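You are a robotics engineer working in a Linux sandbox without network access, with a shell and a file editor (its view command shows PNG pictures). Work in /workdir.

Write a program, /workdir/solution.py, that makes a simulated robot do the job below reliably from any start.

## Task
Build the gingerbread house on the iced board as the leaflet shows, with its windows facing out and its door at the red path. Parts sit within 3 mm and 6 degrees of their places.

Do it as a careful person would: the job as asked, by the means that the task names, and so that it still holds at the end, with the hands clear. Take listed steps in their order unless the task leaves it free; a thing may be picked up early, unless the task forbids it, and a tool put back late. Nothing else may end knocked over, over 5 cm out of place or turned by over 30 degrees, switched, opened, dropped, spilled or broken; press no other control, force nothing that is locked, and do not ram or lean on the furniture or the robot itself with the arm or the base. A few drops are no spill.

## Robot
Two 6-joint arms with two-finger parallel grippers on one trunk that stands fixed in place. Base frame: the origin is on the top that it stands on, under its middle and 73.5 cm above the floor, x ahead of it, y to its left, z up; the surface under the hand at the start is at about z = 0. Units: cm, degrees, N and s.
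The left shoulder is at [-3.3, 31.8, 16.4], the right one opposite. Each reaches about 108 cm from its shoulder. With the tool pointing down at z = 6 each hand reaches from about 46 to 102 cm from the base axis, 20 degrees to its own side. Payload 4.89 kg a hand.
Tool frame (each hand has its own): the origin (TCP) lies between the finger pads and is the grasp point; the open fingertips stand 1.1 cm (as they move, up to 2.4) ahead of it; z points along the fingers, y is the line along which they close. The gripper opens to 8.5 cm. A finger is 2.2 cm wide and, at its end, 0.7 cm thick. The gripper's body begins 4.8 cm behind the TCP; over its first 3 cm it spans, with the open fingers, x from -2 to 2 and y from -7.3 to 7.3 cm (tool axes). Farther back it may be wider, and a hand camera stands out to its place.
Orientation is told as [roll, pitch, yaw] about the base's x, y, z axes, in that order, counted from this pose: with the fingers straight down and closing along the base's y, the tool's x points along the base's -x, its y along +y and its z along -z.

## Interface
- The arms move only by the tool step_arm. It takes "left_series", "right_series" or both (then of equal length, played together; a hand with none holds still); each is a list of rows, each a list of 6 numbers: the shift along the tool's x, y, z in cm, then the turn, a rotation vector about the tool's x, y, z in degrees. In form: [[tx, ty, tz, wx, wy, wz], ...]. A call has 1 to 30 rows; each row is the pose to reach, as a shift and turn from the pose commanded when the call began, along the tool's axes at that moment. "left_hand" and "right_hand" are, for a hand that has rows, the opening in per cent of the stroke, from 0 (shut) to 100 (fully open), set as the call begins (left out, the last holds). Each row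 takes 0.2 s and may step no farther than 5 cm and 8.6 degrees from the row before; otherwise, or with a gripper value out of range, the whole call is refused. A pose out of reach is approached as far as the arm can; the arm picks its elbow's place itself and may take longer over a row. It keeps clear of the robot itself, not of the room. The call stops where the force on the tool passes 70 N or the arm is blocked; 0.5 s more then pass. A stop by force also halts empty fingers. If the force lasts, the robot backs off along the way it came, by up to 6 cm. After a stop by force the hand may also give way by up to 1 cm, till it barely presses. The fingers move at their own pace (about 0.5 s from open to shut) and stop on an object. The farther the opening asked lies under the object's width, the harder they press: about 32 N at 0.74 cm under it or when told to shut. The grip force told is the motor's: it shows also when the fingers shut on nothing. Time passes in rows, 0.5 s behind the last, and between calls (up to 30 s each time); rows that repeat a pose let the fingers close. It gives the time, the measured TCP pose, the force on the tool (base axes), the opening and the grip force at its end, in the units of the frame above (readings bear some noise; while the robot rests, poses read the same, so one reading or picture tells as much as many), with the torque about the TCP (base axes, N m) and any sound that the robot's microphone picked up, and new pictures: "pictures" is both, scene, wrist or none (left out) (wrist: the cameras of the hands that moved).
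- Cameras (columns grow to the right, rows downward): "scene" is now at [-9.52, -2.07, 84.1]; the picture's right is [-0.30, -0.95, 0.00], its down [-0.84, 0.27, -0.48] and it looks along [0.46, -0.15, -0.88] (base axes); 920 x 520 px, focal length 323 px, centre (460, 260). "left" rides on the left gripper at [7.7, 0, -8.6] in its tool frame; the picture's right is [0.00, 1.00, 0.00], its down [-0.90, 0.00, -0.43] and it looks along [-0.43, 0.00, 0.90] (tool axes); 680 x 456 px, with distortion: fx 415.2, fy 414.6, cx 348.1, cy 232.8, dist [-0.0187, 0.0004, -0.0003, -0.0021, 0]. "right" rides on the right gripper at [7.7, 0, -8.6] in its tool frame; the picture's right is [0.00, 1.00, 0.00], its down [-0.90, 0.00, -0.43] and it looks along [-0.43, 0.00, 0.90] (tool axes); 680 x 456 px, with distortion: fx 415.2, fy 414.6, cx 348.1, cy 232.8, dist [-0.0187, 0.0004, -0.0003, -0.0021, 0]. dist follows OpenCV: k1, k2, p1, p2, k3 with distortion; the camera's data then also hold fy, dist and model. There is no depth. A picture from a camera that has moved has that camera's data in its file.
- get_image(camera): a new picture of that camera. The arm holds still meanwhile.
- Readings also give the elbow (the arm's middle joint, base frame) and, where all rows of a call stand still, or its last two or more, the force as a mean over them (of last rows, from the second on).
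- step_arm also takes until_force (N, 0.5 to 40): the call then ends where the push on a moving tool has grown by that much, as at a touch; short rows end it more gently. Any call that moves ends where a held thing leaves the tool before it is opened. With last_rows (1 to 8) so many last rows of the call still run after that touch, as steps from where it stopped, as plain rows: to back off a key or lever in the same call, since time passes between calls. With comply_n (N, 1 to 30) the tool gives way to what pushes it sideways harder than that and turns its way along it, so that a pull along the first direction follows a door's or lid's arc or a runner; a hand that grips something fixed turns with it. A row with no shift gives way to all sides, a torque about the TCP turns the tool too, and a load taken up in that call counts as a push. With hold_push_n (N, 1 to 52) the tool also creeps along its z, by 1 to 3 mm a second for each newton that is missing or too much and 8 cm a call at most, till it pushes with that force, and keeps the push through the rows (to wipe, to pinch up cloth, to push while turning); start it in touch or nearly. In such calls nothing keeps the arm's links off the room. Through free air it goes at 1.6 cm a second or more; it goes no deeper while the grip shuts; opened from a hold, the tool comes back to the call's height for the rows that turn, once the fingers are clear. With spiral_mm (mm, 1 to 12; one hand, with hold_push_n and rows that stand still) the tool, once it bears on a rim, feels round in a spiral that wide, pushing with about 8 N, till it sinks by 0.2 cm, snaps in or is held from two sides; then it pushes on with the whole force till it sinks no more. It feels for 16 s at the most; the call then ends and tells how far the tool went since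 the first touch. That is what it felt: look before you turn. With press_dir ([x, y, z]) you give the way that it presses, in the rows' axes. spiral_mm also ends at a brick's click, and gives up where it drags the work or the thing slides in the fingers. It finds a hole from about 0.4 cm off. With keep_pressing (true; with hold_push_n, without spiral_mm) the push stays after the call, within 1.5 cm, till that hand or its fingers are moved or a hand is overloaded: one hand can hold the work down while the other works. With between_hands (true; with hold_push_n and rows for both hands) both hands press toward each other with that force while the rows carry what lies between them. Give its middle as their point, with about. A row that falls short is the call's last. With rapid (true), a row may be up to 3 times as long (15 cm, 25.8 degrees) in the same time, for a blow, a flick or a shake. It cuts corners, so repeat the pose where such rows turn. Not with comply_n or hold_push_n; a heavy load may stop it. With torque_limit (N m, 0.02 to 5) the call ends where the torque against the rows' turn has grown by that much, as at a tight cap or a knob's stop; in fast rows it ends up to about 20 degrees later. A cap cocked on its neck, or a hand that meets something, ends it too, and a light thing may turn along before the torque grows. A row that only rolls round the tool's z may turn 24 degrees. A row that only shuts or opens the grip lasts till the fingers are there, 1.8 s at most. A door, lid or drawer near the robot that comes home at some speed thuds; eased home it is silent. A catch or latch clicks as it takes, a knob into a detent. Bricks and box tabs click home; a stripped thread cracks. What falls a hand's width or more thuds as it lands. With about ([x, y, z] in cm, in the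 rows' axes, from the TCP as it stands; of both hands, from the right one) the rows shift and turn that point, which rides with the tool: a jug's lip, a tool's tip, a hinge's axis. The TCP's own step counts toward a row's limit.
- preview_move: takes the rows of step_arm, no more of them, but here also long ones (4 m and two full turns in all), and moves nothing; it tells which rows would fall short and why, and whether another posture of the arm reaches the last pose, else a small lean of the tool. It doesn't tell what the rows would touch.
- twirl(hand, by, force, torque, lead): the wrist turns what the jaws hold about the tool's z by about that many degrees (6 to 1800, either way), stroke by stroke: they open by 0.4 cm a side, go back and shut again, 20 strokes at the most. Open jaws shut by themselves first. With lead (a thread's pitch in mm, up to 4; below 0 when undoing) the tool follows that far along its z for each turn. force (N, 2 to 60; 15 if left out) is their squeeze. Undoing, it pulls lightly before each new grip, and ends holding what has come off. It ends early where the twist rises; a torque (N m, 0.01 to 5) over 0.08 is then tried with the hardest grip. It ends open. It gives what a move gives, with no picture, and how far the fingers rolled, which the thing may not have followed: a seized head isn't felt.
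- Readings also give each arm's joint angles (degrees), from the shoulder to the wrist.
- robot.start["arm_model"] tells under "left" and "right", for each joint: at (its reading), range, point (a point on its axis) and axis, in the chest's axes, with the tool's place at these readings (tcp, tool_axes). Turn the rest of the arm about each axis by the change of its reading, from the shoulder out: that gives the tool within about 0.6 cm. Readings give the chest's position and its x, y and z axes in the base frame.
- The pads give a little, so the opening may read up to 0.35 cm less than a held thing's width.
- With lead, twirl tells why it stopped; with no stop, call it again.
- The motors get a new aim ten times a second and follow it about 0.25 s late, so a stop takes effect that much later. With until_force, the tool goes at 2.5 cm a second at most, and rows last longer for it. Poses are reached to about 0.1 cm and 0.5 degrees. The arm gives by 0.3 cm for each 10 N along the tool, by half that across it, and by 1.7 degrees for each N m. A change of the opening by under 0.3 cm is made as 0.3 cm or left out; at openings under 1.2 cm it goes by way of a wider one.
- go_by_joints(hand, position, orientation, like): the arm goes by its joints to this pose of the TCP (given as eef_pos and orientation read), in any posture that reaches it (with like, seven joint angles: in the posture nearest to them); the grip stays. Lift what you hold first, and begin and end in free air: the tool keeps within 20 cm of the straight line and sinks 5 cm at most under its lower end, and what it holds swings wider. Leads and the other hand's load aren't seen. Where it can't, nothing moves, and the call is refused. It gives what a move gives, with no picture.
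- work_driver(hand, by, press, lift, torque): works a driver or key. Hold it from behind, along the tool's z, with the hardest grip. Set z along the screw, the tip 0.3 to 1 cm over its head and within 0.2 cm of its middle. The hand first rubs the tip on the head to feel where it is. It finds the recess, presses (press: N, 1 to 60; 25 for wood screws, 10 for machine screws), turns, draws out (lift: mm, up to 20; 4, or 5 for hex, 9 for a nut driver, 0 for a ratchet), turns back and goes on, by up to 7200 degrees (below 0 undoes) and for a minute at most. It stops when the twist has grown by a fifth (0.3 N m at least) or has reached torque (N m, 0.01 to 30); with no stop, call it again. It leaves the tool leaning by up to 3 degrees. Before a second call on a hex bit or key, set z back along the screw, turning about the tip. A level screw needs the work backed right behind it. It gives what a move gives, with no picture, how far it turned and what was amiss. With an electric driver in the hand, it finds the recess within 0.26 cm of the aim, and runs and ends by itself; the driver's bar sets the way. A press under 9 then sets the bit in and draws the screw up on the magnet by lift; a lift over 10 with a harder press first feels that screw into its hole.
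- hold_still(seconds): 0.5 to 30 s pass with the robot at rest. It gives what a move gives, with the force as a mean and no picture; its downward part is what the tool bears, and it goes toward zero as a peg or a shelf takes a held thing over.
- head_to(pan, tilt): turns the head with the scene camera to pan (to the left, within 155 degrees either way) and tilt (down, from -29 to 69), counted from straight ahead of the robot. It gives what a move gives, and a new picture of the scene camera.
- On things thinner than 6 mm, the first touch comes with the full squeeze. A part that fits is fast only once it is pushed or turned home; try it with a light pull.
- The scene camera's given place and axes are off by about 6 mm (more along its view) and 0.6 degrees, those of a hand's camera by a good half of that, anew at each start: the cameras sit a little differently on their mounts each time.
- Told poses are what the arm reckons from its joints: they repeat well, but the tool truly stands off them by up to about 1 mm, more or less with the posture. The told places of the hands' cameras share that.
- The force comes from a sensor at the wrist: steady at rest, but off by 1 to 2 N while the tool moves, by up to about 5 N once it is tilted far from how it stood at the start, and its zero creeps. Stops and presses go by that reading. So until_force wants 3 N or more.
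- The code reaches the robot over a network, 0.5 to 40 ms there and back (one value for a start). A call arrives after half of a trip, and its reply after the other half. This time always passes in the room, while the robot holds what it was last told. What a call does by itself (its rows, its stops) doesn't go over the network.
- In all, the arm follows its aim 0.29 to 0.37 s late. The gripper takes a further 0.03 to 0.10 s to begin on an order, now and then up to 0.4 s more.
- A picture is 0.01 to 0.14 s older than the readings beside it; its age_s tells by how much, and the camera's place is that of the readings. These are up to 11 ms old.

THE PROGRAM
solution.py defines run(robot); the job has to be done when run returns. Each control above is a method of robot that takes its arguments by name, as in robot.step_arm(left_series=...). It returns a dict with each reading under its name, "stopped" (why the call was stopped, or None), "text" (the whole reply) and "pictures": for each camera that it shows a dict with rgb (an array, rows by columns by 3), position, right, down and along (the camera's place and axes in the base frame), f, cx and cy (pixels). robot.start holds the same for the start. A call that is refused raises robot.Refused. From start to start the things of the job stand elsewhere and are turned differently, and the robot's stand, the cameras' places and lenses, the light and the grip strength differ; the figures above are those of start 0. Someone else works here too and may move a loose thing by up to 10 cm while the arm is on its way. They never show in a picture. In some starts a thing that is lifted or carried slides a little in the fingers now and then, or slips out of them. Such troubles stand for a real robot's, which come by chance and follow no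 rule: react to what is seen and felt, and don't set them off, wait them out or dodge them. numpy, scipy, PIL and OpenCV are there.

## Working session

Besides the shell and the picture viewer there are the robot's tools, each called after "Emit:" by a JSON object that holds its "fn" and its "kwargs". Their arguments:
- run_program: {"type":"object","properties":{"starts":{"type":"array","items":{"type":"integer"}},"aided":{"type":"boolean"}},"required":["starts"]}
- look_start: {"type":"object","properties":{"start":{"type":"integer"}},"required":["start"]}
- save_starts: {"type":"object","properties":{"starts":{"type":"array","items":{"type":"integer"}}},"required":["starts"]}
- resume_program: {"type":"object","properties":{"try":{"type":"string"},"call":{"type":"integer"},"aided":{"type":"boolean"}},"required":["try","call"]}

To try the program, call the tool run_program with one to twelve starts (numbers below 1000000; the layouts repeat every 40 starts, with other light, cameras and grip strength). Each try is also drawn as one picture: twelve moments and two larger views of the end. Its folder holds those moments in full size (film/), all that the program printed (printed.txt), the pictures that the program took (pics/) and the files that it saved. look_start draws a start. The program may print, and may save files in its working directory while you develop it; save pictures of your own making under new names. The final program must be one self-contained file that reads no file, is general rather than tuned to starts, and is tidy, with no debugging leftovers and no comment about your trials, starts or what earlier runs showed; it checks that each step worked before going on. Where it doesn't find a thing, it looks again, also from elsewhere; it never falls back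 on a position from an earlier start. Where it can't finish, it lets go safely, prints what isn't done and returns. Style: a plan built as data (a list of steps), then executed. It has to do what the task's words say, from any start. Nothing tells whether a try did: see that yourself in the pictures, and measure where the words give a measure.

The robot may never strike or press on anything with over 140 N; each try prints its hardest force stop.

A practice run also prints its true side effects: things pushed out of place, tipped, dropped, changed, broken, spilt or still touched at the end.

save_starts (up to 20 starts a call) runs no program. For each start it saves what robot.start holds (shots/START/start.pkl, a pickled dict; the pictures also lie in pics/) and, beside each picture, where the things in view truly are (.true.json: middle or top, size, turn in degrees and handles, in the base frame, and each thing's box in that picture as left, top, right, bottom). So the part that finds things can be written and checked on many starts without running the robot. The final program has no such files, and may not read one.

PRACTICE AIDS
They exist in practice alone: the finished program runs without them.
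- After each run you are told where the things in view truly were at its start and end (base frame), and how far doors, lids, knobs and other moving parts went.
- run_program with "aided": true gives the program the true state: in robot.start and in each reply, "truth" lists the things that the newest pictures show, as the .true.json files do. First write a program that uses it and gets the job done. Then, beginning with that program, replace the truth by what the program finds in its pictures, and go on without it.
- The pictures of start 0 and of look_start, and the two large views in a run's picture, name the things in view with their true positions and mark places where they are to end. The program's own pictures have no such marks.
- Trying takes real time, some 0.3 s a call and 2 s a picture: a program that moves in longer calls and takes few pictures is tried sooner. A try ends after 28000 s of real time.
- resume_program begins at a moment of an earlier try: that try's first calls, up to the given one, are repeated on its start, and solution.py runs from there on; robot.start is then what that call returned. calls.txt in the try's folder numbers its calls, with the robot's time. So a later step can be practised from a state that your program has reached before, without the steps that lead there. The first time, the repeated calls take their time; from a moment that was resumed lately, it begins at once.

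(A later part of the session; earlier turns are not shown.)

```bash
cd /workdir; cat src/a_geometry.py src/b_kit.py src/e_plan.py
```

```text
"""Builds the gingerbread house on the iced board. Units: cm, degrees, N, s."""
from collections import Counter
from contextlib import suppress
from copy import copy
from dataclasses import dataclass, field, replace
from functools import partial
from itertools import chain, groupby, product

import cv2
import numpy as np
from scipy.ndimage import map_coordinates, uniform_filter1d
from scipy.spatial.transform import Rotation

# ------------------------------------------------------------------ geometry

X, Y, Z = np.eye(3)
DOWN = np.diag([-1.0, 1.0, -1.0])   # the tool's axes at orientation [0, 0, 0]


class Setback(Exception):
    """Something did not work out; the step may be tried again."""


def pose(place=(0, 0, 0), axes=np.eye(3)):
    frame = np.eye(4)
    frame[:3, :3], frame[:3, 3] = axes, place
    return frame


def shift(x=0.0, y=0.0, z=0.0):
    return pose((x, y, z))


def turn(axis, degrees=1.0):
    return pose(axes=cv2.Rodrigues(np.radians(degrees) * np.asarray(axis, float))[0])


def inverse(frame):
    return pose(-frame[:3, :3].T @ frame[:3, 3], frame[:3, :3].T)


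def apply(frame, points):
    return np.asarray(points, float) @ frame[:3, :3].T + frame[:3, 3]


def from_row(row):
    """The pose that a shift and a rotation vector stand for."""
    return shift(*row[:3]) @ turn(row[3:6])


def to_row(frame):
    return np.r_[frame[:3, 3], Rotation.from_matrix(frame[:3, :3]).as_rotvec(degrees=True)]


def apart(first, second):
    """The distance and the angle between two poses."""
    row = to_row(inverse(first) @ second)
    return np.linalg.norm(row[:3]), np.linalg.norm(row[3:])


def heading(frame):
    return np.degrees(np.arctan2(frame[1, 0], frame[0, 0]))


def unit(vectors):
    return vectors / np.maximum(np.linalg.norm(vectors, axis=-1, keepdims=True), 1e-12)


def rectangle(half_x, half_y, x=0.0, y=0.0):
    return np.array([[-1, -1], [1, -1], [1, 1], [-1, 1]]) * [half_x, half_y] + [x, y]


def ellipse(half_x, half_y, x=0.0, y=0.0, corners=16):
    angles = np.arange(corners) * 2 * np.pi / corners
    scale = 2 / (1 + np.cos(np.pi / corners))
    return np.c_[np.cos(angles), np.sin(angles)] * [half_x, half_y] * scale + [x, y]


def rounded(half_x, half_y, radius, steps=6):
    angles = np.radians([90 * (quarter + i / steps) for quarter in range(4) for i in range(steps + 1)])
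    middles = np.repeat([[1, 1], [-1, 1], [-1, -1], [1, -1]], steps + 1, axis=0)
    return middles * [half_x - radius, half_y - radius] + radius * np.c_[np.cos(angles), np.sin(angles)]


def mirrored(half):
    """An outline from its half at x >= 0."""
    return np.array(list(half) + [(-x, y) for x, y in reversed(half) if x > 0])


class Prism:
    """An outline, with any holes, drawn out along the z axis of a frame."""

    def __init__(self, colour, loops, low, high, frame=np.eye(4), sharp=True):
        self.colour, self.low, self.high, self.frame, self.sharp = colour, low, high, frame, sharp
        self.first = np.vstack(loops)
        self.side = np.vstack([np.roll(loop, -1, axis=0) - loop for loop in loops])
        least, most = np.r_[self.first.min(0), low], np.r_[self.first.max(0), high]
        self.middle, self.radius = (least + most) / 2, np.linalg.norm(most - least) / 2

    def hit(self, eye, rays):
        """How far each ray goes till it meets the solid."""
        caps = (np.array([[self.low], [self.high]]) - eye[2]) / (rays[:, 2] + 1e-12)
        near, far = np.maximum(caps.min(0), 0), caps.max(0)
        across = np.c_[rays[:, 1] + 1e-9, -rays[:, 0]]
        offset, slant = self.first - eye[:2], across @ -self.side.T + 1e-15
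        share = across @ offset.T / slant
        reach = (offset[:, 0] * self.side[:, 1] - offset[:, 1] * self.side[:, 0]) / slant
        crossing = (share >= 0) & (share < 1) & (reach > near[:, None])
        way = np.where(crossing.sum(1) % 2, near, np.where(crossing, reach, np.inf).min(1))
        return np.where(way <= far, way, np.inf)

    def edges(self, eye, spacing):
        """Points on the solid's edges, and the edges' directions there."""
        flat = np.c_[self.side, np.zeros(len(self.side))]
        foot, head = (np.c_[self.first, np.full(len(flat), z)] for z in (self.low, self.high))
        starts, spans = np.vstack([foot, head, foot]), np.vstack([flat, flat, head - foot])
        counts = np.ceil(np.linalg.norm(spans, axis=1) / spacing).astype(int)
        shares = np.concatenate([(np.arange(count) + 0.5) / count for count in counts])
        spans = np.repeat(spans, counts, axis=0)
        return np.repeat(starts, counts, axis=0) + shares[:, None] * spans, unit(spans)


class Ball:
    def __init__(self, colour, radius, place=(0, 0, 0), sharp=True):
        self.colour, self.radius, self.sharp = colour, radius, sharp
        self.frame, self.middle = pose(place), np.zeros(3)

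    def hit(self, eye, rays):
        nearest = -rays @ eye
        room = self.radius ** 2 - eye @ eye + nearest ** 2
        return np.where(room > 0, nearest - np.sqrt(np.abs(room)), np.inf)

    def edges(self, eye, spacing):
        """Points on the ball's rim as the eye sees it, and the rim's directions there."""
        toward, lean = unit(eye), self.radius / np.linalg.norm(eye)
        side = unit(np.cross(toward, [0.3, 0.5, 0.8]))
        angles = np.arange(0, 2 * np.pi, spacing / self.radius)[:, None]
        outward = np.cos(angles) * side + np.sin(angles) * np.cross(toward, side)
        return self.radius * (outward * np.sqrt(1 - lean ** 2) + toward * lean), np.cross(toward, outward)


# ------------------------------------------------------------------- the kit

# Each colour's brightness, redness and blueness: logarithms, counted from the table's.
COLOURS = {
    "table": (-0.15, 0, 0), "white": (0.2, 0.15, -0.135), "dark": (-0.95, 0.07, -0.05),
    "brown": (-0.7, 0.55, -0.51), "wood": (-0.2, 0.31, -0.36), "pink": (-0.25, 0.52, 0.04),
    "red": (-1.15, 0.85, -0.08), "green": (-0.45, -0.38, -0.66), "orange": (-0.15, 0.65, -1.0),
    "yellow": (-0.35, 0.38, -0.95),
}
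COLOUR = {name: index for index, name in enumerate(COLOURS)}

UPRIGHT = turn(X, 90)               # stands an outline on its foot, its face toward -y
SLOPE = 40.0                        # of the roof
APEX = 5.0 + 5.4 * np.tan(np.radians(SLOPE))
FLOOR = 1.4                         # height of the grooves' floor
TAB = 4.08                          # from a gable's apex to the middle of its tabs
KNOB = -0.31                        # from a roof's middle to its holes and knob, toward the eave
STICK = 4.3                         # from the lollipop's middle to its tip


@dataclass(eq=False)
class Shape:
    """What a thing looks like, and the room that it takes."""
    solids: list
    key: str                        # the colours to seek it by
    spot: tuple                     # the middle of those colours
    area: tuple                     # the least and most of them that a view from above shows
    blocks: list                    # (low corner, high corner, frame) of boxes that hold it
    period: float = 360             # it looks the same after this turn about z


def block(half_x, half_y, low, high, x=0.0, y=0.0, frame=np.eye(4)):
    return np.array([x - half_x, y - half_y, low]), np.array([x + half_x, y + half_y, high]), frame


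def plate(colour, loops, half=0.3, sharp=True):
    return Prism(colour, loops, -half, half, UPRIGHT, sharp)


def icing(colour, outline, height=0.04):
    """A picture on the face of an upright plate."""
    return Prism(colour, [outline], 0.3, 0.3 + height, UPRIGHT, sharp=False)


def window(half, x, z):
    return [icing("white", rectangle(half, half, x, z), 0.06),
            icing("yellow", rectangle(half - 0.17, half - 0.17, x, z), 0.07)]


def ribbon(points, half):
    points = np.asarray(points, float)
    along = unit(np.gradient(points, axis=0))
    return np.vstack([points + along[:, ::-1] * [half, -half], (points - along[:, ::-1] * [half, -half])[::-1]])


def slope_frame(side):
    """On a gable's slope at its tab: x down the slope, z out of it."""
    return turn(Z, 90 - 90 * side) @ shift(z=APEX) @ turn(Y, SLOPE) @ shift(x=TAB)


def wall_shape():
    outline = mirrored([(5.8, 0), (5.8, 6), (4.5, 6), (4.35, 5.7), (4.35, 2.77), (3.65, 2.77),
                        (3.65, 5.7), (3.5, 6)])
    solids = [plate("brown", [outline]), icing("white", rectangle(3.25, 0.15, 0, 1.3), 0.1),
              *window(0.97, -1.7, 3.25), *window(0.97, 1.7, 3.25)]
    return Shape(solids, "brown", (0, 0, 3), (5, 150), [block(5.8, 0.3, 0, 6)])


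def gable_shape(height, front):
    tab = apply(slope_frame(1), [(0.6, 0, 0), (0.6, 0, 0.75), (0.37, 0, 1), (-0.37, 0, 1),
                                 (-0.6, 0, 0.75), (-0.6, 0, 0)])[:, ::2]
    outline = mirrored([(3.1, 0), (3.25, 0.35), (3.25, 2.8), (3.95, 2.8), (3.95, 0.35), (4.1, 0), (5.4, 0),
                        (5.4, 5), *map(tuple, tab), (0.3, APEX - 0.25), (0.3, height - 0.2), (0.15, height)])
    trim = icing("white", ribbon([(-4.1, 5), (0, 8.5), (4.1, 5)], 0.2), 0.1)
    blocks = [block(5.4, 0.3, 0, 5), block(0.3, 0.3, 5, height)]
    for side in (1, -1):
        blocks += [block(3.5, 0.3, -4, 0, -0.55, frame=slope_frame(side)),
                   block(0.6, 0.3, 0, 1, frame=slope_frame(side))]
    return Shape([plate("brown", [outline]), trim, *front], "brown", (0, 0, 4), (5, 200), blocks)


def roof_shape():
    holes = [rectangle(0.68, 0.41, KNOB, y) for y in (-4, 4)]
    along = np.linspace(-5.45, 5.45, 25)
    wave = 0.7 * np.abs(np.sin(along * np.pi / 1.817))
    solids = [Prism("brown", [rectangle(3.4, 5.78), *holes], 0, 0.6),
              Prism("green", [ellipse(0.78, 0.78, KNOB, corners=10)], 0.6, 1.6, sharp=False),
              Ball("green", 0.74, (KNOB, 0, 1.5), sharp=False)]
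    solids += [Prism("white", [ribbon(np.c_[x + wave, along], 0.09)], 0.6, 0.74, sharp=False)
               for x in (-2.66, 0.94, 2.34)]
    blocks = [block(3.4, 5.8, 0, 0.6), block(0.8, 0.8, 0.6, 2.2, KNOB)]
    return Shape(solids, "green", (KNOB, 0, 1.5), (0.8, 9), blocks)


def wafer_shape():
    solids = [Prism("pink", [rectangle(1.1, 5.6), rectangle(0.4, 0.4, 0, 4), rectangle(0.4, 0.4, 0, -4)], 0, 1.5)]
    solids += [Ball("white", 0.22, (0, 0.8 * i, 1.5), sharp=False) for i in range(-3, 4)]
    return Shape(solids, "pink", (0, 0, 1), (6, 70), [block(1.1, 5.6, 0, 1.5)], 180)


def chimney_shape():
    solids = [Prism("red", [rectangle(1, 1)], 0, 2.6), Prism("white", [rounded(1.06, 1.06, 0.2, 2)], 2.6, 2.95)]
    return Shape(solids, "red pink", (0, 0, 1.2), (0.4, 16), [block(1, 1, 0, 3)], 90)


def tree_shape():
    crown = [(2.1, 1.35), (1.05, 3.15), (1.65, 3.15), (0.62, 4.8), (1.2, 4.8), (0, 6.6)]
    solids = [plate("brown", [mirrored([(0.8, 0), (0.8, 1.35), *crown])], 0.31)]
    solids += [Prism("green", [mirrored(crown)], face - 0.001, face + 0.001, UPRIGHT, sharp=False) for face in (-0.31, 0.31)]
    blocks = [block(2.1, 0.3, 1.35, 3.5), block(1.3, 0.3, 0, 6.6)]
    return Shape(solids, "green", (0, 0, 3.3), (1, 25), blocks, 180)


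def lollipop_shape():
    solids = [Ball("orange", 1.15), Prism("white", [ellipse(1.15, 1.15)], -0.15, 0.19),
              Prism("white", [ellipse(0.22, 0.22, corners=10)], -STICK, -1)]
    return Shape(solids, "orange", (0, 0, 0), (0.8, 12), [block(0.9, 0.9, -1, 1), block(0.25, 0.25, -STICK, -1)])


def board_shape():
    half = 0.4
    quarter = [(3.6 - half, 4 + half), (3.6 - half, 5.875), (3.6 + half, 5.875), (3.6 + half, 4 + half),
               (5.53, 4 + half), (5.53, 4 - half), (3.6 + half, 4 - half)]
    grooves = mirrored(quarter + [(x, -y) for x, y in reversed(quarter)])
    loops = [rounded(11.8, 8.3, 2), grooves, rectangle(3.6 - half, 4 - half), rectangle(0.885, half, -9, -4.5),
             rectangle(0.885, half, 9, 3), ellipse(0.29, 0.29, 8.5, -5.8, 8)]
    solids = [Prism("dark", [rectangle(12.5, 9)], 0, FLOOR, sharp=False), Prism("white", loops, 2.02, 2.08),
              Prism(None, loops, FLOOR, 2.02, sharp=False)]       # the icing's sides may be light or in shade
    solids += [Prism("red", [ellipse(0.81, 0.455, x, y)], 2.08, 2.14)
               for x, y in ((0, -5.2), (-0.3, -6.4), (0.2, -7.6))]
    return Shape(solids, "white", (0, 0, 2), (100, np.inf), [block(12.5, 9, 0, 2.1)])


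def leaflet_shape():
    lean = shift(y=-9.65) @ turn(X, -27)
    solids = [Prism("white", [rectangle(21, 0.15, 0, 0.15)], 0, 29.7, lean)]
    blocks = [block(21, 0.3, 0, 29.7, y=0.3, frame=lean), block(21, 9.65, 0, 0.4),
              block(21, 5, 0, 18, y=4.65), block(21, 7, 0, 9, y=2.65)]
    return Shape(solids, "white", tuple(apply(lean, (0, 0, 4))), (150, np.inf), blocks)


def rack_shape(outline, holes, key, spot, area):
    solids = [Prism("wood", [outline, *holes], 0.4, 1.6), Prism("wood", [outline], 0, 0.4)]
    return Shape(solids, key, spot, area, [block(*outline.max(0), 0, 1.6)])


def loaded(holder, contents):
    """The shape of a rack or the board with parts, given as (shape, pose), on it."""
    whole = replace(holder, solids=list(holder.solids), blocks=list(holder.blocks))
    for shape, place in contents:
        whole.blocks += [(low, high, place @ frame) for low, high, frame in shape.blocks]
        for solid in shape.solids:
            whole.solids.append(copy(solid))
            whole.solids[-1].frame = place @ solid.frame
    return whole


WALL, ROOF, WAFER, CHIMNEY = wall_shape(), roof_shape(), wafer_shape(), chimney_shape()
TREE, LOLLIPOP, BOARD, LEAFLET = tree_shape(), lollipop_shape(), board_shape(), leaflet_shape()
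SMALL = TREE, LOLLIPOP              # the fingers hide most of these
ARCH = mirrored([(1, 0), (1, 0.68), (0.85, 0.85), (0.5, 0.97), (0, 1)])
DOOR_GABLE = gable_shape(11.0, [icing("white", ARCH * [1.42, 3.9] + [0, 0.85], 0.06),
                                icing("red", ARCH * [1.22, 3.72] + [0, 0.85], 0.07),
                                icing("white", ellipse(0.6, 0.6, 0, 6.3, 8), 0.06)])
WINDOW_GABLE = gable_shape(12.3, window(1.5, 0, 4.15))
PLATE_RACK = rack_shape(rounded(6.6, 10.5, 0.5, 2), [rectangle(6, 0.4, 0, y) for y in (-9, -3, 3, 9)],
                        "brown wood", (0, 0, 2), (15, np.inf))
TREE_RACK = rack_shape(rounded(8.9, 1.5, 0.5, 2), [rectangle(0.9, 0.37, x) for x in (0, -6.8)],
                       "green", (0, 0, 3.7), (1, 25))


def finger_solids(width):
    """The fingers as the hand's camera sees them, drawn a little large."""
    tip, pad = fingertip(width) + 0.25, width / 2
    outline = np.array([(pad - 0.05, tip), (pad + 1, tip), (pad + 1.7, tip - 0.6), (pad + 1.7, tip - 4),
                        (pad + 3.8, tip - 4.2), (8, -8), (pad - 0.05, -8)])
    knuckle = np.array([(pad + 0.1, tip - 4), (pad + 3.8, tip - 4.2), (8, -8), (0, -8), (0, -5),
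                        (min(pad, 1.5), -5)])
    sideways = pose(axes=np.c_[Y, Z, X])
    return [Prism(None, [loop * [side, 1]], -half, half, sideways)
            for side in (1, -1) for loop, half in ((outline, 1.3), (knuckle, 2.0))]


def fingertip(width):
    """How far the fingertips stand ahead of the TCP at this opening."""
    return np.interp(width, [0, 2.1, 4.2, 6.4, 8.5], [2.45, 2.45, 2.25, 1.85, 1.15])


# ------------------------------------------------------------------ the plan

PINCH = 1.35                        # how far ahead of the TCP the pads take a part
TILTS = (0, 15, -15, 30, -30, 45, -45)


@dataclass(eq=False)
class Grip:
    """How hard the fingers take a part. These parts are brittle: the openings keep the squeeze light."""
    width: float                    # of the part, between the fingers
    squeezes: tuple                 # how far under that the fingers are sent, the gentlest first
    hold: float = 3.0               # the grip force that is enough
    flat: bool = True               # the pads square the part up
    blind: bool = False             # the hand's own camera cannot tell how the part sits between them

    @property
    def opening(self):
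        return min(self.width + 2, STROKE)

    @property
    def play(self):
        """In which of the tool's three shifts and three turns the part can sit askew between the pads."""
        return np.array([1, 0, 1, not self.flat, 1, not self.flat], float)


@dataclass(eq=False)
class Grasp:
    grip: Grip
    place: np.ndarray               # the tool's pose in the part's frame
    cost: float


@dataclass(eq=False)
class Kind:
    """How one kind of part is held."""
    name: str
    shape: Shape
    grasps: list                    # those with which it can be set in
    rescues: list                   # further ones, for when it has fallen
    rest: np.ndarray = None         # how it lies on the table, if it comes loose


@dataclass(eq=False)
class Step:
    name: str
    kind: Kind
    seats: list                     # poses on the board, any of which will do
    depth: float                    # how far it slides in, along its own z
    layer: int                      # later layers lock it in


def from_above(grip, pinches, yaws, tilts, floor=-9.0, frame=np.eye(4)):
    """Grasps with the fingertips above the floor; early pinches and the first tilt cost least."""
    grasps = []
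    for (rank, pinch), yaw, tilt in product(enumerate(pinches), yaws, tilts):
        lowest = 1.1 * (np.cos(np.radians(tilt)) + abs(np.sin(np.radians(tilt))))
        place = frame @ shift(*pinch[:2], max(pinch[2], floor + lowest)) @ turn(Z, yaw) @ pose(axes=DOWN)
        grasps.append(Grasp(grip, place @ turn(Y, tilt) @ shift(z=-PINCH), 0.4 * rank + abs(tilt - tilts[0]) / 15))
    return grasps


def by_faces(shape):
    """Grasps of a plate by its faces, from all round its rim."""
    solid, grasps = shape.solids[0], []
    for angle, aside in product(range(0, 360, 30), (0, -3.3, 3.3)):
        outside = pose(solid.middle) @ turn(Z, angle) @ turn(X, 90) @ shift(aside, 0, -20)
        rays = [solid.hit(apply(outside, (x, 0, 0)), outside[None, :3, 2])[0] for x in (-0.6, 0, 0.6)]
        if np.ptp(np.minimum(rays, 99)) < 1.5 and max(rays) < 99:
            grasps += [Grasp(FACES, solid.frame @ outside @ shift(z=max(rays) + 0.6 - PINCH) @ turn(Z, yaw), 1)
                       for yaw in (0, 180)]
    return grasps


def by_edges(width, middles):
    """Grasps of a plate by two edges, from either face. Each middle has z across the plate and y between the edges."""
    grip = Grip(width, (0.3, 0.42, 0.52), 3.6)
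    return [Grasp(grip, middle @ turn(X, face) @ turn(Z, yaw) @ turn(Y, tilt)
                  @ shift(z=depth - fingertip(width) - 1.1 * abs(np.sin(np.radians(tilt)))),
                  2 - 2 * depth + abs(tilt) / 4 + 0.45 * np.square(middle[:2, 3]).sum())
            for middle, face, yaw, tilt, depth
            in product(middles, (0, 180), (0, 180), (0, 8, -8, 16, -16), (0.05, 0.2, 0.9))]


def plate_kind(name, shape, pinches, edges):
    return Kind(name, shape, from_above(FACES, pinches, (0, 180), TILTS), edges + by_faces(shape))


def across(height):
    """On an upright plate's middle line, with y from side to side."""
    return shift(z=height) @ UPRIGHT @ turn(Z, 90)


def turns(place, step):
    return [place @ turn(Z, yaw) for yaw in range(0, 360, step)]


FACES = Grip(0.6, (0.14, 0.18, 0.23), blind=True)
KNOBS = Grip(1.64, (0.32, 0.4, 0.48), 4, flat=False)
WAFER_SIDES = Grip(2.2, (0.08, 0.1, 0.12, 0.14, 0.16, 0.18, 0.21), 1.2)
CHIMNEY_SIDES = Grip(2.0, (0.14, 0.18, 0.22, 0.26), 2)
CANDY = Grip(2.2, (0.45, 0.7), 7, flat=False, blind=True)
STICK_SIDES = Grip(0.44, (0.14, 0.2))
LYING = shift(z=1.1) @ turn(X, 95)
ON_ITS_SIDE = [shift(z=0.75) @ turn(Y, angle) for angle in (90, -90)]
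BY_TABS = by_edges(1.2, [slope_frame(side) @ pose(1.25 * Z, np.c_[Z, X, Y]) for side in (1, -1)])

WALLS = plate_kind("wall", WALL, [(0, 0, 4.9), (0, 0, 5.5), (2, 0, 4.9), (-2, 0, 4.9)],
                   by_edges(6.0, [shift(x, 0, 3) @ UPRIGHT for x in (-4.8, -2.3, 0, 2.3, 4.8)]))
BACKS = plate_kind("window gable", WINDOW_GABLE, [(0, 0, 7.2), (0, 0, 7.9)], by_edges(0.6, [across(10.7)]) + BY_TABS)
FRONTS = plate_kind("door gable", DOOR_GABLE, [(0, 0, 6.8), (0, 0, 7.6), (0, 0, 8.4)],
                    by_edges(0.6, [across(10.5)]) + BY_TABS)
TREES = plate_kind("tree", TREE, [(0, 0, 4.6), (0, 0, 3.8)],
                   by_edges(1.6, [across(0.05)]) + by_edges(4.2, [across(1.6)]) + by_edges(3.35, [across(3.15)]))
ROOFS = Kind("roof", ROOF,
             [replace(grasp, cost=grasp.cost + abs(grasp.place[1, 1]))
              for grasp in from_above(KNOBS, [(KNOB, 0, 1.85)], range(0, 360, 15), TILTS[:5], 0.75)],
             by_edges(6.8, [shift(0, y, 0.3) @ turn(Z, 90) for y in (-4.7, -2.4, 2.4, 4.7)]) + by_faces(ROOF), shift())
WAFERS = Kind("wafer", WAFER,
              from_above(WAFER_SIDES, [(0, y, 1.35) for y in (0, 1.5, -1.5, 3, -3)], (90, -90), TILTS + (60, -60), 0.25),
              from_above(WAFER_SIDES, [(0, y, 1.35) for y in (4.8, -4.8)], (90, -90), (45, -45, 60, -60, 72, -72), 0.25)
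              + from_above(WAFER_SIDES, [(0, y, 1.35) for y in (0, 3, -3)], (90, -90), TILTS, 0.25, shift(z=1.5) @ turn(Y, 180))
              + [grasp for grip in [replace(WAFER_SIDES, width=1.5)] for frame in ON_ITS_SIDE
                 for grasp in from_above(grip, [(0, y, 0.3) for y in (4, -4)], (90, -90), TILTS, frame=frame)], shift())
CHIMNEYS = Kind("chimney", CHIMNEY, from_above(CHIMNEY_SIDES, [(0, 0, 1.95)], range(0, 360, 90), TILTS),
                from_above(CHIMNEY_SIDES, [(0, 0, 1.3)], range(0, 360, 90), (90, -90, 60, -60, 120, -120, 150, -150, 180)),
                shift())
ACROSS_STICK = (-90, 90, -120, -60, 60, 120)
LOLLIPOPS = Kind("lollipop", LOLLIPOP,
                 from_above(CANDY, [(0, 0, 1.7)], ACROSS_STICK[:1], (50, 60, 40, 30), frame=inverse(LYING))
                 + from_above(CANDY, [(0, 0, 1.7)], ACROSS_STICK, TILTS[:5], frame=inverse(LYING)),
                 from_above(CANDY, [(0, 0, 1.7)], ACROSS_STICK, TILTS + (60, -60, 72, -72), frame=inverse(LYING))
                 + from_above(STICK_SIDES, [(0, y, z) for z in (0.65, 0.92) for y in (3.0, 3.5, 4.0)], (90, -90),
                              TILTS[:5], frame=turn(X, -90)), LYING)

GROUND = shift(z=FLOOR)
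PLAN = [
    Step("left wall", WALLS, [GROUND @ shift(x=-3.6) @ turn(Z, -90)], 0.7, 0),
    Step("right wall", WALLS, [GROUND @ shift(x=3.6) @ turn(Z, 90)], 0.7, 0),
    Step("window gable", BACKS, [GROUND @ shift(y=4) @ turn(Z, 180)], 6.0, 1),
    Step("door gable", FRONTS, [GROUND @ shift(y=-4)], 6.0, 1),
    Step("left roof", ROOFS, [GROUND @ slope_frame(-1) @ shift(x=-KNOB)], 1.0, 2),
    Step("right roof", ROOFS, [GROUND @ slope_frame(1) @ shift(x=-KNOB)], 1.0, 2),
    Step("ridge wafer", WAFERS, turns(GROUND @ shift(z=9.55), 180), 2.75, 3),
    Step("chimney", CHIMNEYS, [GROUND @ shift(0, 4, 11.05)], 1.25, 4),
    Step("left tree", TREES, turns(GROUND @ shift(-9, -4.5), 180), 0.7, 4),
    Step("right tree", TREES, turns(GROUND @ shift(9, 3), 180), 0.7, 4),
    Step("lollipop", LOLLIPOPS, turns(GROUND @ shift(8.5, -5.8, STICK), 15), 0.7, 4),
]

# What the racks hold, and where.
SLOTS = {
    PLATE_RACK: [(kind, shift(0, y, 0.4)) for kind, y in zip((WALLS, WALLS, FRONTS, BACKS), (-9, -3, 3, 9))],
    TREE_RACK: [(TREES, shift(x, 0, 0.4)) for x in (0, -6.8)],
}
SLOT_DEPTH = 1.2
TOLERANCE = (0.24, 4.5)             # how far off a part may look, and still count as in its place

# Where the arms do not go before the bench has been seen.
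UNSEEN_ROOM = [((-200, 52.5, 0), (200, 99, 200)), ((62, -200, 0), (99, 200, 200)),
               ((10, -200, 0), (62, 200, 15)), ((34, -200, 0), (62, 200, 28))]

# The bench as counted from the plate rack: the room's walls, the other set and its leaflet, and the kit's area.
KEEP_OUT = [((-200, -150, 0), (-86, 60, 200)), ((-200, 37, 0), (200, 60, 200)),
            ((-86, -22, 0), (-15, 37, 14.5)), ((-86, 13, 0), (-20, 37, 28))]
UNSEEN_LEAFLET = ((-20, 8, 0), (70, 37, 28))
KIT_AREA = ((-12, -42), (62, 34))
```

```bash
cd /workdir; cat src/h_builder.py | head -270
```

```text
# ------------------------------------------------------------------ planning

BACK_OFF = 7.5                      # from a grasp to where the hand looks at it
HOVER = 3.0                         # from a seat's mouth to where the part waits over it
FRONT = np.array([34, 0, 0])        # both arms get there with ease


@dataclass
class Move:
    """One way to carry a part to a new place."""
    cost: float
    part: Thing
    arm: Arm
    grasp: Grasp
    goal: Thing


class Planner(Scout):
    """Chooses the arm, the grasp and the place for each move."""

    def __init__(self, robot):
        super().__init__(robot)
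        self.failures = Counter()       # of each (arm, grasp)

    def options(self, part, spot, grasps):
        """The cost of each (arm, grasp) that can take the part from this spot or leave it there."""
        found = {}
        for arm in self.arms:
            space = self.space(arm, part)
            for grip, group in groupby(grasps, lambda grasp: grasp.grip) if arm.calibrated or not spot.depth else ():
                group = list(group)
                tools = spot.pose @ np.array([grasp.place for grasp in group])
                gaps, home = np.full(len(tools), 9.0), arm.linkage.joints(tools)
                stations = [(tools @ shift(z=-back), grip.opening) for back in np.linspace(0, BACK_OFF, 4)]
                stations += [(pose(out * spot.way_out) @ tools, grip.width) for out in np.linspace(0, spot.depth + HOVER, 4)]
                for poses, width in stations:
                    good = gaps > 0
                    if good.any():
                        joints = arm.linkage.joints(poses)
                        gaps[good] = np.minimum(gaps[good], space.gap(joints[good], width))
                        gaps[~(np.abs(joints - home).max(1) < 40)] = -1
                costs = np.interp(gaps, (0, 0.3, 1), (5, 2, 0)) + np.maximum(0, 45 - home[:, 2]) / 15
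                found.update({(arm, grasp): cost + grasp.cost / 2 + self.failures[arm, grasp]
                              for grasp, cost, gap in zip(group, costs, gaps) if gap > 0})
        return found

    def carry(self, part, takes, goal, leaves):
        """The cheapest way for one hand to bring the part to the goal, as a list of one move; empty if there is none."""
        moves = []
        for arm, grasp in takes.keys() & leaves.keys():
            first, last = arm.linkage.joints([part.pose @ grasp.place, goal.pose @ grasp.place])
            effort = self.effort(arm, first) + np.abs(last - first).max() / 200
            moves.append(Move(takes[arm, grasp] + leaves[arm, grasp] + effort, part, arm, grasp, goal))
        return sorted(moves, key=lambda move: move.cost)[:1]

    def relay(self, part, takes, goal, leaves, tries=20):
        """Two moves by which one hand lifts the part and the other takes it over; empty if there are none."""
        def hand(grasp):
            stations = np.array([grasp.place @ shift(z=-back) for back in (0, 2.5, 5)])
            return carried(stations, hand_balls(grasp.grip.opening)).reshape(1, -1, 4)

        pairs = sorted(((takes[first] + leaves[second], first, second) for first, second in product(takes, leaves)
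                        if first[0] is not second[0]), key=lambda pair: pair[0])
        gaps = [ball_gap(hand(first[1]), hand(second[1]))[0] for _, first, second in pairs[:1500]]
        pairs = sorted(((cost + 2 * max(0, 2.5 - gap), first, second) for (cost, first, second), gap in zip(pairs, gaps)
                        if gap > 1), key=lambda pair: pair[0])
        for cost, first, second in pairs[:2 * tries:2]:
            place = self.meeting(part, first, second)
            if place is not None:
                return [Move(cost, part, *first, part.at(place)), Move(0, part, *second, goal)]
        return []

    def round_trip(self, part, takes, goal, leaves):
        """Three moves by which the part goes to the other hand and comes back in a better grasp; else empty."""
        for between in product(self.arms, part.kind.rescues):
            back = self.relay(part, {between: 0}, goal, leaves, 2) if between[1].grip is FACES else []
            there = self.relay(part, takes, goal, {between: 0}, 2) if back else []
            if there:
                return there[:1] + back
        return []

    def meeting(self, part, *hands):
        """A low pose of the part, over a clear spot, in which both of these (arm, grasp) can hold it; else None."""
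        lean = Rotation.align_vectors([-Z], [sum(grasp.place[:3, 2] for _, grasp in hands) + 1e-3])[0].as_matrix()
        frame = pose(axes=lean) @ pose(-corners(part.shape).mean(0))
        spots = np.array(list(product(range(14, 50, 8), range(-36, 24, 8), (8, 13, 19, 26))))
        places = np.array([pose(spot) @ turn(Z, yaw) @ frame for spot, yaw in product(spots, range(0, 360, 30))])
        gaps = block_gap(carried(places, load_balls(part.shape, np.eye(4))), self.space(hands[0][0], part).blocks) - 1
        for (arm, grasp), back in product(hands, (0, BACK_OFF)):
            places, gaps = places[gaps > 1], gaps[gaps > 1]
            joints = arm.linkage.joints(places @ grasp.place @ shift(z=-back))
            gaps = np.minimum(gaps, self.space(arm, part).gap(joints, grasp.grip.opening))
        places, gaps = places[gaps > 1], gaps[gaps > 1]
        for place in places[np.argsort(places[:, 2, 3] - 2 * np.minimum(gaps, 3))]:
            first, second = (arm.body(arm.linkage.joints(place @ grasp.place))[None] for arm, grasp in hands)
            links = first.shape[1] - len(hand_balls(0))
            if min(ball_gap(first[:, :links], second), ball_gap(second[:, :links], first))[0] > 3.5:
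                taker, grasp = hands[1]
                space = Space(taker.linkage, self.space(taker, part).blocks, np.vstack([MAST, first[0] + [0, 0, 0, 1.3]]))
                ready = taker.linkage.joints(place @ grasp.place @ shift(z=-BACK_OFF))[0]
                if space.route(np.array(PARKED[taker.side], float), ready, grasp.grip.opening, tries=0):
                    return place
        return None

    def clear_spots(self, part):
        """Frames on the table, turned every way, with room for the part; those between it and the board first."""
        spots = Region(self.site.bench, (-8, -36), (52, 10)).grid(3)
        points = np.c_[spots, np.zeros(len(spots))][:, None]
        reach = min(np.linalg.norm(corners(part.shape), axis=1).max(), 7)
        blocks = [(low - 9 * Z, high + 9 * Z, frame, 1) for low, high, frame, _ in self.space(self.arms[0], part).blocks]
        robot = np.vstack([self.space(arm).rest for arm in self.arms])
        room = np.minimum(block_gap(points + [0, 0, 8, 0], blocks) - 1.5, ball_gap(points, robot) - 6) * (spots[:, 0] > 12)
        spots = spots[room > min(reach, room.max() - 0.5)]
        order = np.argsort(np.linalg.norm(spots - (part.middle + self.board.middle) / 2, axis=1))
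        return [place for spot in spots[order][:45:3] for place in turns(pose(spot), 45)]

    def stops(self, part):
        """Where the part could be set down on its way: in a rack, or lying as it came."""
        if part.kind.rest is None:
            return self.site.slots(part)
        return [part.at(spot @ part.kind.rest) for spot in self.clear_spots(part)]

    def anywhere(self, part):
        """Where the held part could be let go just over the table: as it hangs, or with the fingers straight down."""
        spots, hand = [], hand_balls(part.grasp.grip.width)
        for tool in (pose(axes=DOWN), part.holder.tool):
            place, balls = tool @ part.place, carried(tool[None], hand)[0]
            points = apply(place, corners(part.shape))
            foot = np.r_[points.mean(0)[:2], min(points[:, 2].min(), (balls[:, 2] - balls[:, 3]).min() - 0.15)]
            spots += [replace(part.at(spot @ pose(-foot) @ place), askew=True) for spot in self.clear_spots(part)]
        return spots

    def by_stop(self, way, part, takes, ends):
        """A way to a stop from which the part can be carried on to one of the ends, with the cost of both legs."""
        grasps, plans = part.kind.grasps + part.kind.rescues, []
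        for stop in self.stops(part) if takes else ():
            there = self.options(part, stop, grasps)
            onward = [cost + there[hand] for _, leaves in ends for hand, cost in leaves.items() if hand in there]
            moves = way(part, takes, stop, there) if onward else []
            if moves:
                plans.append([replace(moves[0], cost=moves[0].cost + min(onward)), *moves[1:]])
            if len(plans) == (5 if way == self.carry else 1):
                break
        return plans

    def moves(self, step, parts):
        """The moves that bring one of the parts into this step's seat, or else to a stop from which that can be done."""
        kind, best = step.kind, (np.inf, [])
        takes = {part: self.options(part, part, kind.grasps + kind.rescues) for part in parts}
        ends = {part: [(seat, self.options(part, seat, kind.grasps)) for seat in self.site.seats(step)] for part in parts}
        for risk, way, stop in ((0, self.carry, False), (4, self.carry, True), (9, self.relay, False),
                                (13, self.relay, True), (20, self.round_trip, False)):
            for part in parts if best[0] > risk + 2 else ():
                plans = (self.by_stop(way, part, takes[part], ends[part]) if stop
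                         else [way(part, takes[part], *end) for end in ends[part]])
                best = min([best] + [(risk + moves[0].cost, moves) for moves in plans if moves], key=lambda plan: plan[0])
        return best[1]

    def choose(self, step):
        """The next moves for this step; a part that lies askew is taken first, if it can be."""
        parts = [part for part in self.site.all(step.kind.shape) if part.step is None]
        for askew in (True, False):
            moves = self.moves(step, [part for part in parts if part.askew == askew])
            if moves:
                return moves
        for part in parts:
            part.lost = part.askew          # it may not lie as it seemed to
        raise Setback(f"found no way to reach the {step.kind.name}")

    def leeway(self, arm, part, spot):
        """The least room round the hand as it leaves the part there, as that truly sits in the fingers."""
        tools = [spot.pose @ inverse(part.place) @ shift(z=-back) for back in np.linspace(0, BACK_OFF, 4)]
        return self.space(arm, part).gap(arm.linkage.joints(tools), part.grasp.grip.opening).min()

    def watch_room(self, arm, part, goal):
        """The free arm's room while this one sets its part in."""
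        tool, space = goal @ inverse(part.place), self.space(self.other(arm))
        space.rest = np.vstack([MAST, *map(arm.body, arm.linkage.joints([arm.tool, tool, tool @ shift(z=-BACK_OFF)]))])
        space.rest[len(MAST):, 3] += 0.6
        return space

    def lookouts(self, arm, part, space):
        """Poses from which the free hand's camera shows how the held part sits in the fingers, the best first."""
        watcher = self.other(arm)
        others, pinch, options = self.site.scene(part) + arm.cover(), arm.tool @ shift(z=PINCH), []
        known = np.eye(3) + 0.1 * insight(arm.view_from(arm.tool), part.shape, part.pose, pinch, self.site.scene(part))
        for distance in (22, 30, 40):
            for effort, view in self.views(watcher, [part.middle - Z], distance, (-15, -30, -45), space):
                gain = insight(watcher.view_from(view), part.shape, part.pose, pinch, others)
                doubt = np.linalg.eigvalsh(known + gain)[0] ** -0.5
                if gain.trace() > 2 and doubt < 0.55:
                    options.append((doubt + 0.02 * effort, view))
        return [view for _, view in sorted(options, key=lambda option: option[0])]

    def showing(self, arm, part):
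        """Poses of the tool in free air, toward the robot's middle, that turn the held part to the other arm."""
        inward = unit((FRONT - part.middle) * [1, 1, 0])
        tools = np.array([pose(part.middle + 16 * Z + way * inward) @ turn(Z, yaw) @ pose(-part.middle) @ arm.tool
                          for way, yaw in product((12, 20, 28, 36), range(-120, 121, 15))])
        joints = arm.linkage.joints(tools)
        free = self.space(arm, part).gap(joints, arm.width, load_balls(part.shape, part.place)) > 2
        toward = unit((self.other(arm).linkage.shoulder - tools[:, :3, 3]) * [1, 1, 0])
        marks = np.abs((tools[:, :3, 1] * toward).sum(1)) - span(joints - arm.joints) / 200
        return tools[free][np.argsort(-marks[free])]


# ------------------------------------------------------------------ building

NUDGES = [(0, 0), (0, 0), (0.12, 0), (-0.12, 0), (0, 0.12), (0, -0.12), (0.25, 0), (-0.25, 0), (0.4, 0), (-0.4, 0),
          (0, 0.25), (0, -0.25)]   # along the pads and across them, from try to try
GOES = 12                           # at one step, before giving up
TOUCH = 3.5                         # the force that counts as a touch


class Builder(Planner):
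    """Takes parts and sets them in."""

    def sight(self, picture, part):
        """Brings the part's pose up to date; tells whether the picture shows it."""
        if isinstance(part.holder, Arm):
            picture.cover = picture.cover + part.holder.cover()
            self.gauge(part.holder, part, [picture])
        elif part.askew:
            part.pictures = part.pictures[-4:] + [picture]
            place, _ = self.site.measure(part.pictures, part, (0.2, 0.2, 0.2, 2, 2, 2), (0.3, 0.8))
            part.put(place)
            part.lost = self.site.measure([picture], part, (0.1, 0.1, 0.1, 1, 1, 1), (0.25,))[1] < 0.25
            return not part.lost
        elif part.holder is not None:
            if not self.site.refind(picture, part.holder):
                self.relocate(part.holder)
                return False
            place, share = self.site.measure([picture], part, (0.15, 0.05, 0.02, 0.4, 0.1, 0.4), (0.25,))
            if share > 0.42:
                part.put(place)
        elif not self.site.refind(picture, part):
            self.relocate(part)
            return False
        return True

    def close_in(self, arm, part, grasp):
        """Brings the open fingers round the part, looking again at each stage; False if it has moved."""
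        picture = self.travel(arm, part.pose @ grasp.place @ shift(z=-BACK_OFF), grasp.grip.opening)
        for back, leeway, pace in ((3.6, 1.5, 1.0), (0, 0.3, 0.3), (0, 0.4, 0.2)):
            before, last = part.pose, pace < 0.3
            if not self.sight(picture, part) or (part.offset(before) > (leeway, 12)).any():
                return False
            if self.space(arm, part).gap(arm.linkage.joints(part.pose @ grasp.place), grasp.grip.opening)[0] < -0.3:
                return False
            if not arm.follow(arm.line(part.pose @ grasp.place @ shift(z=-back), pace), look=not last, until_force=4):
                arm.back_off(5)
                part.lost = part.askew
                raise Setback(f"the hand touched something on its way to the {part.kind.name}")
            picture = None if last else arm.picture()
        return True

    def take(self, arm, part, grasp):
        """Grips the part and lifts it, or takes it over from the other hand; False if it has moved."""
        grip, giver = grasp.grip, part.holder
        if not self.close_in(arm, part, grasp):
            return False
        for squeeze in grip.squeezes:
            arm.grip(max(grip.width + 0.4, 1.3))
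            arm.grip(grip.width - squeeze)
            if arm.reading("finger_force") >= grip.hold:
                break
        else:
            self.let_go(arm, grip)
```

```bash
cd /workdir; cat src/h_builder.py | tail -n +271
```

```text
            part.lost = not isinstance(giver, Arm)
            raise Setback(f"the fingers found no hold on the {part.kind.name}")
        off = to_row(inverse(arm.tool) @ part.pose @ grasp.place) * grip.play
        lift = (part.depth + HOVER) * part.way_out
        before = part.grasp
        part.go(part.at(from_row(off) @ inverse(grasp.place), arm))
        part.grasp = grasp
        if isinstance(giver, Arm):
            self.let_go(giver, before.grip)
        else:
            arm.follow(arm.line(pose(lift) @ arm.tool, 0.6))
        self.check_hold(arm, part)
        return True

    def check_hold(self, arm, part):
        if not arm.holds(part.grasp.grip):
            raise Setback(f"the {part.kind.name} slipped out of the fingers")

    def gauge(self, arm, part, pictures, least=0.0, most=np.inf):
        """Follows any slide of the held part in the fingers that the pictures show to be within these bounds."""
        pinch, others = arm.tool @ shift(z=PINCH), self.site.scene(part)
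        pinch = pinch @ turn(Y, np.degrees(np.arctan2(-pinch[2, 0], -pinch[2, 2])))         # its z points downhill
        if part.shape in SMALL:
            place, share = trace(part.shape, pictures, part.pose, pinch, (0.21, 0, 1.51, 0, 14, 0), others, 1.0)
        else:
            place, share = fit_held(part.shape, pictures, part.pose, pinch, part.grasp.grip, others)
        if part.shape is LOLLIPOP:          # it turns every way between the pads
            (place, share), least = self.site.stick(pictures, part, place), 0
        moved = apply(place, corners(part.shape)) - apply(part.pose, corners(part.shape))
        if share > 0.45 and least < np.linalg.norm(moved, axis=1).max() < most:
            part.put(place)

    def post_watcher(self, arm, part, goal):
        """Brings the free hand to where it sees the held part; gives that arm, or None if it cannot."""
        watcher, space = self.other(arm), self.watch_room(arm, part, goal)
        for view in self.lookouts(arm, part, space)[:9:2]:
            with suppress(Setback):
                watcher.trail = self.drive(watcher, watcher.linkage.joints(view)[0], STROKE, True, space)
                return watcher
        return None

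    def show(self, arm, part, seat):
        """Holds the part out where the other hand's camera can tell how it sits in the fingers, and brings it back."""
        for tool in self.showing(arm, part)[:9:4]:
            self.travel(arm, tool)
            watcher = self.post_watcher(arm, part, part.pose)
            if watcher is not None:
                self.gauge(arm, part, self.pictures(arm, watcher, seat), 0.2)
                break
        self.hover(arm, part, seat)

    def pictures(self, arm, watcher, seat):
        """What the watching hand's camera shows, if there is one, and the working hand's."""
        if watcher is None:
            return [arm.picture()]
        picture = watcher.picture()
        picture.cover = picture.cover + arm.cover()
        if seat.shape in SMALL and seat.holder is self.board:       # there the working hand sees little of the board
            self.board.place = self.site.seen(picture, self.board)
        return [self.site.aligned(picture, seat.holder), arm.picture()]

    def let_go(self, arm, grip):
        """Opens the fingers by stages, so that the part is not jolted, and draws the hand back."""
        for width in (grip.width - 0.2, grip.width + 0.15) if grip is CANDY else ():
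            arm.grip(width)
        arm.grip(min(grip.width + 1.4, STROKE))
        arm.back_off(BACK_OFF)

    def lower(self, arm, part, goal, way, heights):
        """Lowers the part through these heights over the goal, up to a touch; gives the height that is left."""
        if not arm.follow([pose(height * way) @ goal @ inverse(part.place) for height in heights], until_force=TOUCH):
            self.check_hold(arm, part)
            arm.follow([pose(0.12 * way) @ arm.tool] * 2)
        return (part.pose[:3, 3] - goal[:3, 3]) @ way

    def lay_down(self, arm, part, spot):
        self.travel(arm, shift(z=HOVER) @ spot.pose @ inverse(part.place))
        self.check_hold(arm, part)
        self.lower(arm, part, spot.pose, Z, creep(0.0))
        part.go(spot)
        part.lost = spot.askew or part.shape is LOLLIPOP          # that may roll
        self.let_go(arm, part.grasp.grip)

    def hover(self, arm, part, seat):
        """Brings the part over its seat, and makes sure where that is."""
        for _ in range(3):
            before = seat.pose
            picture = self.travel(arm, before @ shift(z=seat.depth + HOVER) @ inverse(part.place))
            self.check_hold(arm, part)
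            if self.site.refind(picture, seat.holder) and apart(before, seat.pose)[0] < 0.6:
                return
        seat.holder.lost = True
        raise Setback(f"the {part.kind.name}'s seat is out of sight")

    def plumb(self, arm, part, seat, across):
        """Feels how low the held part hangs, by setting it on the rim beside its seat."""
        rim = max((part.at(pose(side * across) @ seat.pose @ shift(z=seat.depth)) for side in (0.7, -0.7)),
                  key=partial(self.leeway, arm, part)).pose
        self.poise(arm, part, rim, HOVER)
        left = self.lower(arm, part, rim, seat.way_out, np.linspace(HOVER, 0.1, 29))
        part.put(pose((0.1 - left) * seat.way_out) @ part.pose)
        self.poise(arm, part, rim, HOVER)

    def set_in(self, arm, part, seat):
        """Sets the held part into its seat on the board or in a rack, feeling for the way in; gives pictures of it."""
        self.hover(arm, part, seat)
        watcher, grip, plumbed = self.post_watcher(arm, part, seat.pose), part.grasp.grip, False
        heights, blind = creep(seat.depth), grip.blind and watcher is None
        along = unit(np.cross(arm.tool[:3, 1], seat.way_out))
        across, height = np.cross(along, seat.way_out), heights[0]
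        for attempt, nudge in enumerate(NUDGES):
            if not blind:
                pictures = self.pictures(arm, watcher, seat)
                self.gauge(arm, part, pictures, 0.2 * (not attempt or not watcher), 1.2 if plumbed else np.inf)
            elif attempt < 2 and not plumbed:
                self.show(arm, part, seat)
            self.check_hold(arm, part)
            if seat.holder is self.board and self.leeway(arm, part, seat) < -0.6:
                self.poise(arm, part, seat.pose, heights[0])
                raise Setback(f"the {part.kind.name} has turned too far in the fingers")
            aim = pose(nudge[0] * along + nudge[1] * across) @ seat.pose
            self.poise(arm, part, aim, height)
            left = self.lower(arm, part, aim, seat.way_out, heights[heights < height])
            self.check_hold(arm, part)
            if left < 0.3 or attempt >= 2 and left < seat.depth - 0.4:
                break
            on_rim, too_high = left > seat.depth - 0.2, left > seat.depth + 0.6
            if attempt == len(NUDGES) - 1 or too_high and plumbed:
                self.poise(arm, part, aim, heights[0])
                raise Setback(f"the {part.kind.name} does not go in")
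            afresh = too_high or attempt == 0 and (on_rim or blind) or on_rim and watcher and part.shape in SMALL
            height = heights[0] if afresh else min(left + 0.45, heights[0])
            self.poise(arm, part, aim, height)
            if too_high:
                self.plumb(arm, part, seat, across)
                plumbed = True
        if grip is CANDY and any(nudge):    # it stands only with its ball right over the hole
            self.poise(arm, part, seat.pose, left)
        part.go(seat)
        self.let_go(arm, grip)
        return self.pictures(arm, watcher, seat)

    def poise(self, arm, part, aim, height):
        arm.follow(arm.line(aim @ shift(z=height) @ inverse(part.place), 0.3))

    def deliver(self, arm, part, goal):
        """Leaves the held part at the goal, and sees whether it sits there."""
        if goal.holder is None:
            self.lay_down(arm, part, goal)
            return
        pictures = self.set_in(arm, part, goal)
        if self.site.sits(pictures, part):
            self.note(part, part.pose, pictures)
        else:
            part.mislay()

    def put_aside(self, places, arm, part):
        """Leaves the held part at the handiest of the places that this function names."""
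        places = [place for place in places(part) if self.leeway(arm, part, place) > 0.3]
        if places:
            self.deliver(arm, part, min(places[:24], key=lambda place: part.offset(place.pose)[1]))

    def pass_on(self, arm, part):
        """Hands the held part to the other arm, which leaves it in its seat or at a stop."""
        takes = {(arm, replace(part.grasp, place=inverse(part.place))): 0}
        for goal in self.site.next_seats(part) + self.stops(part)[:24:5]:
            moves = self.relay(part, takes, goal, self.options(part, goal, part.kind.grasps))
            if moves:
                return self.perform(moves)

    def clear_hands(self):
        """Puts back what the hands hold, by the best way that works; what has slipped out counts as lost."""
        to_stop, to_seat, to_table = (partial(self.put_aside, places)
                                      for places in (self.stops, self.site.next_seats, self.anywhere))
        for part in [part for arm in self.arms for part in self.site.on(arm)]:
            for way in (to_stop, to_stop, to_seat, self.pass_on, to_table):
                with suppress(Setback):
                    if part.holder in self.arms and part.holder.holds(part.grasp.grip):
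                        way(part.holder, part)
            if part.holder in self.arms:
                arm = part.holder
                if arm.holds(part.grasp.grip):
                    raise Setback(f"found no place to put the {part.kind.name} down")
                part.mislay()
                arm.follow(arm.line(shift(z=8) @ arm.tool, 1.0))

    def perform(self, moves):
        """Makes the moves; a grasp that goes wrong costs more from then on."""
        for move in moves:
            self.failures[move.arm, move.grasp] += 1
            taken = move.part.holder is move.arm or self.take(move.arm, move.part, move.grasp)
            if taken and move is moves[-1]:
                self.deliver(move.arm, move.part, move.goal)
            elif taken:
                self.travel(move.arm, move.goal.pose @ inverse(move.part.place))
                self.check_hold(move.arm, move.part)
            self.failures[move.arm, move.grasp] -= 1
            if not taken:
                return

    def do(self, step):
        """Has one go at a step of the plan; after the last one, looks the house over."""
        try:
            self.clear_hands()
            self.prepare()
            if step in self.site.undone()[:1]:
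                self.perform(self.choose(step))
            if not self.site.undone():
                self.inspect()
        except Setback as setback:
            print(f"{step.name}: {setback}.")

    def withdraw(self):
        """Empties the hands and moves them clear."""
        for action in [self.clear_hands] + [partial(self.make_room, arm) for arm in self.arms]:
            try:
                action()
            except Setback as setback:
                print(f"While withdrawing: {setback}.")


def creep(depth):
    """Heights by which to lower a part into a seat that deep: slowly at the seat's mouth and near its floor."""
    heights = [depth + HOVER]
    while heights[-1] > 0:
        slow = abs(heights[-1] - depth) < 0.45 or heights[-1] < 1.1
        heights.append(max(heights[-1] - (0.07 if slow else 0.2), 0))
    return np.array(heights)


def run(robot):
    builder, goes = Builder(robot), Counter()
    while undone := builder.site.undone():
        goes[undone[0]] += 1
        if goes[undone[0]] > GOES:
            print(f"Not done: {', '.join(step.name for step in undone)}.")
            break
        builder.do(undone[0])
    builder.withdraw()
```

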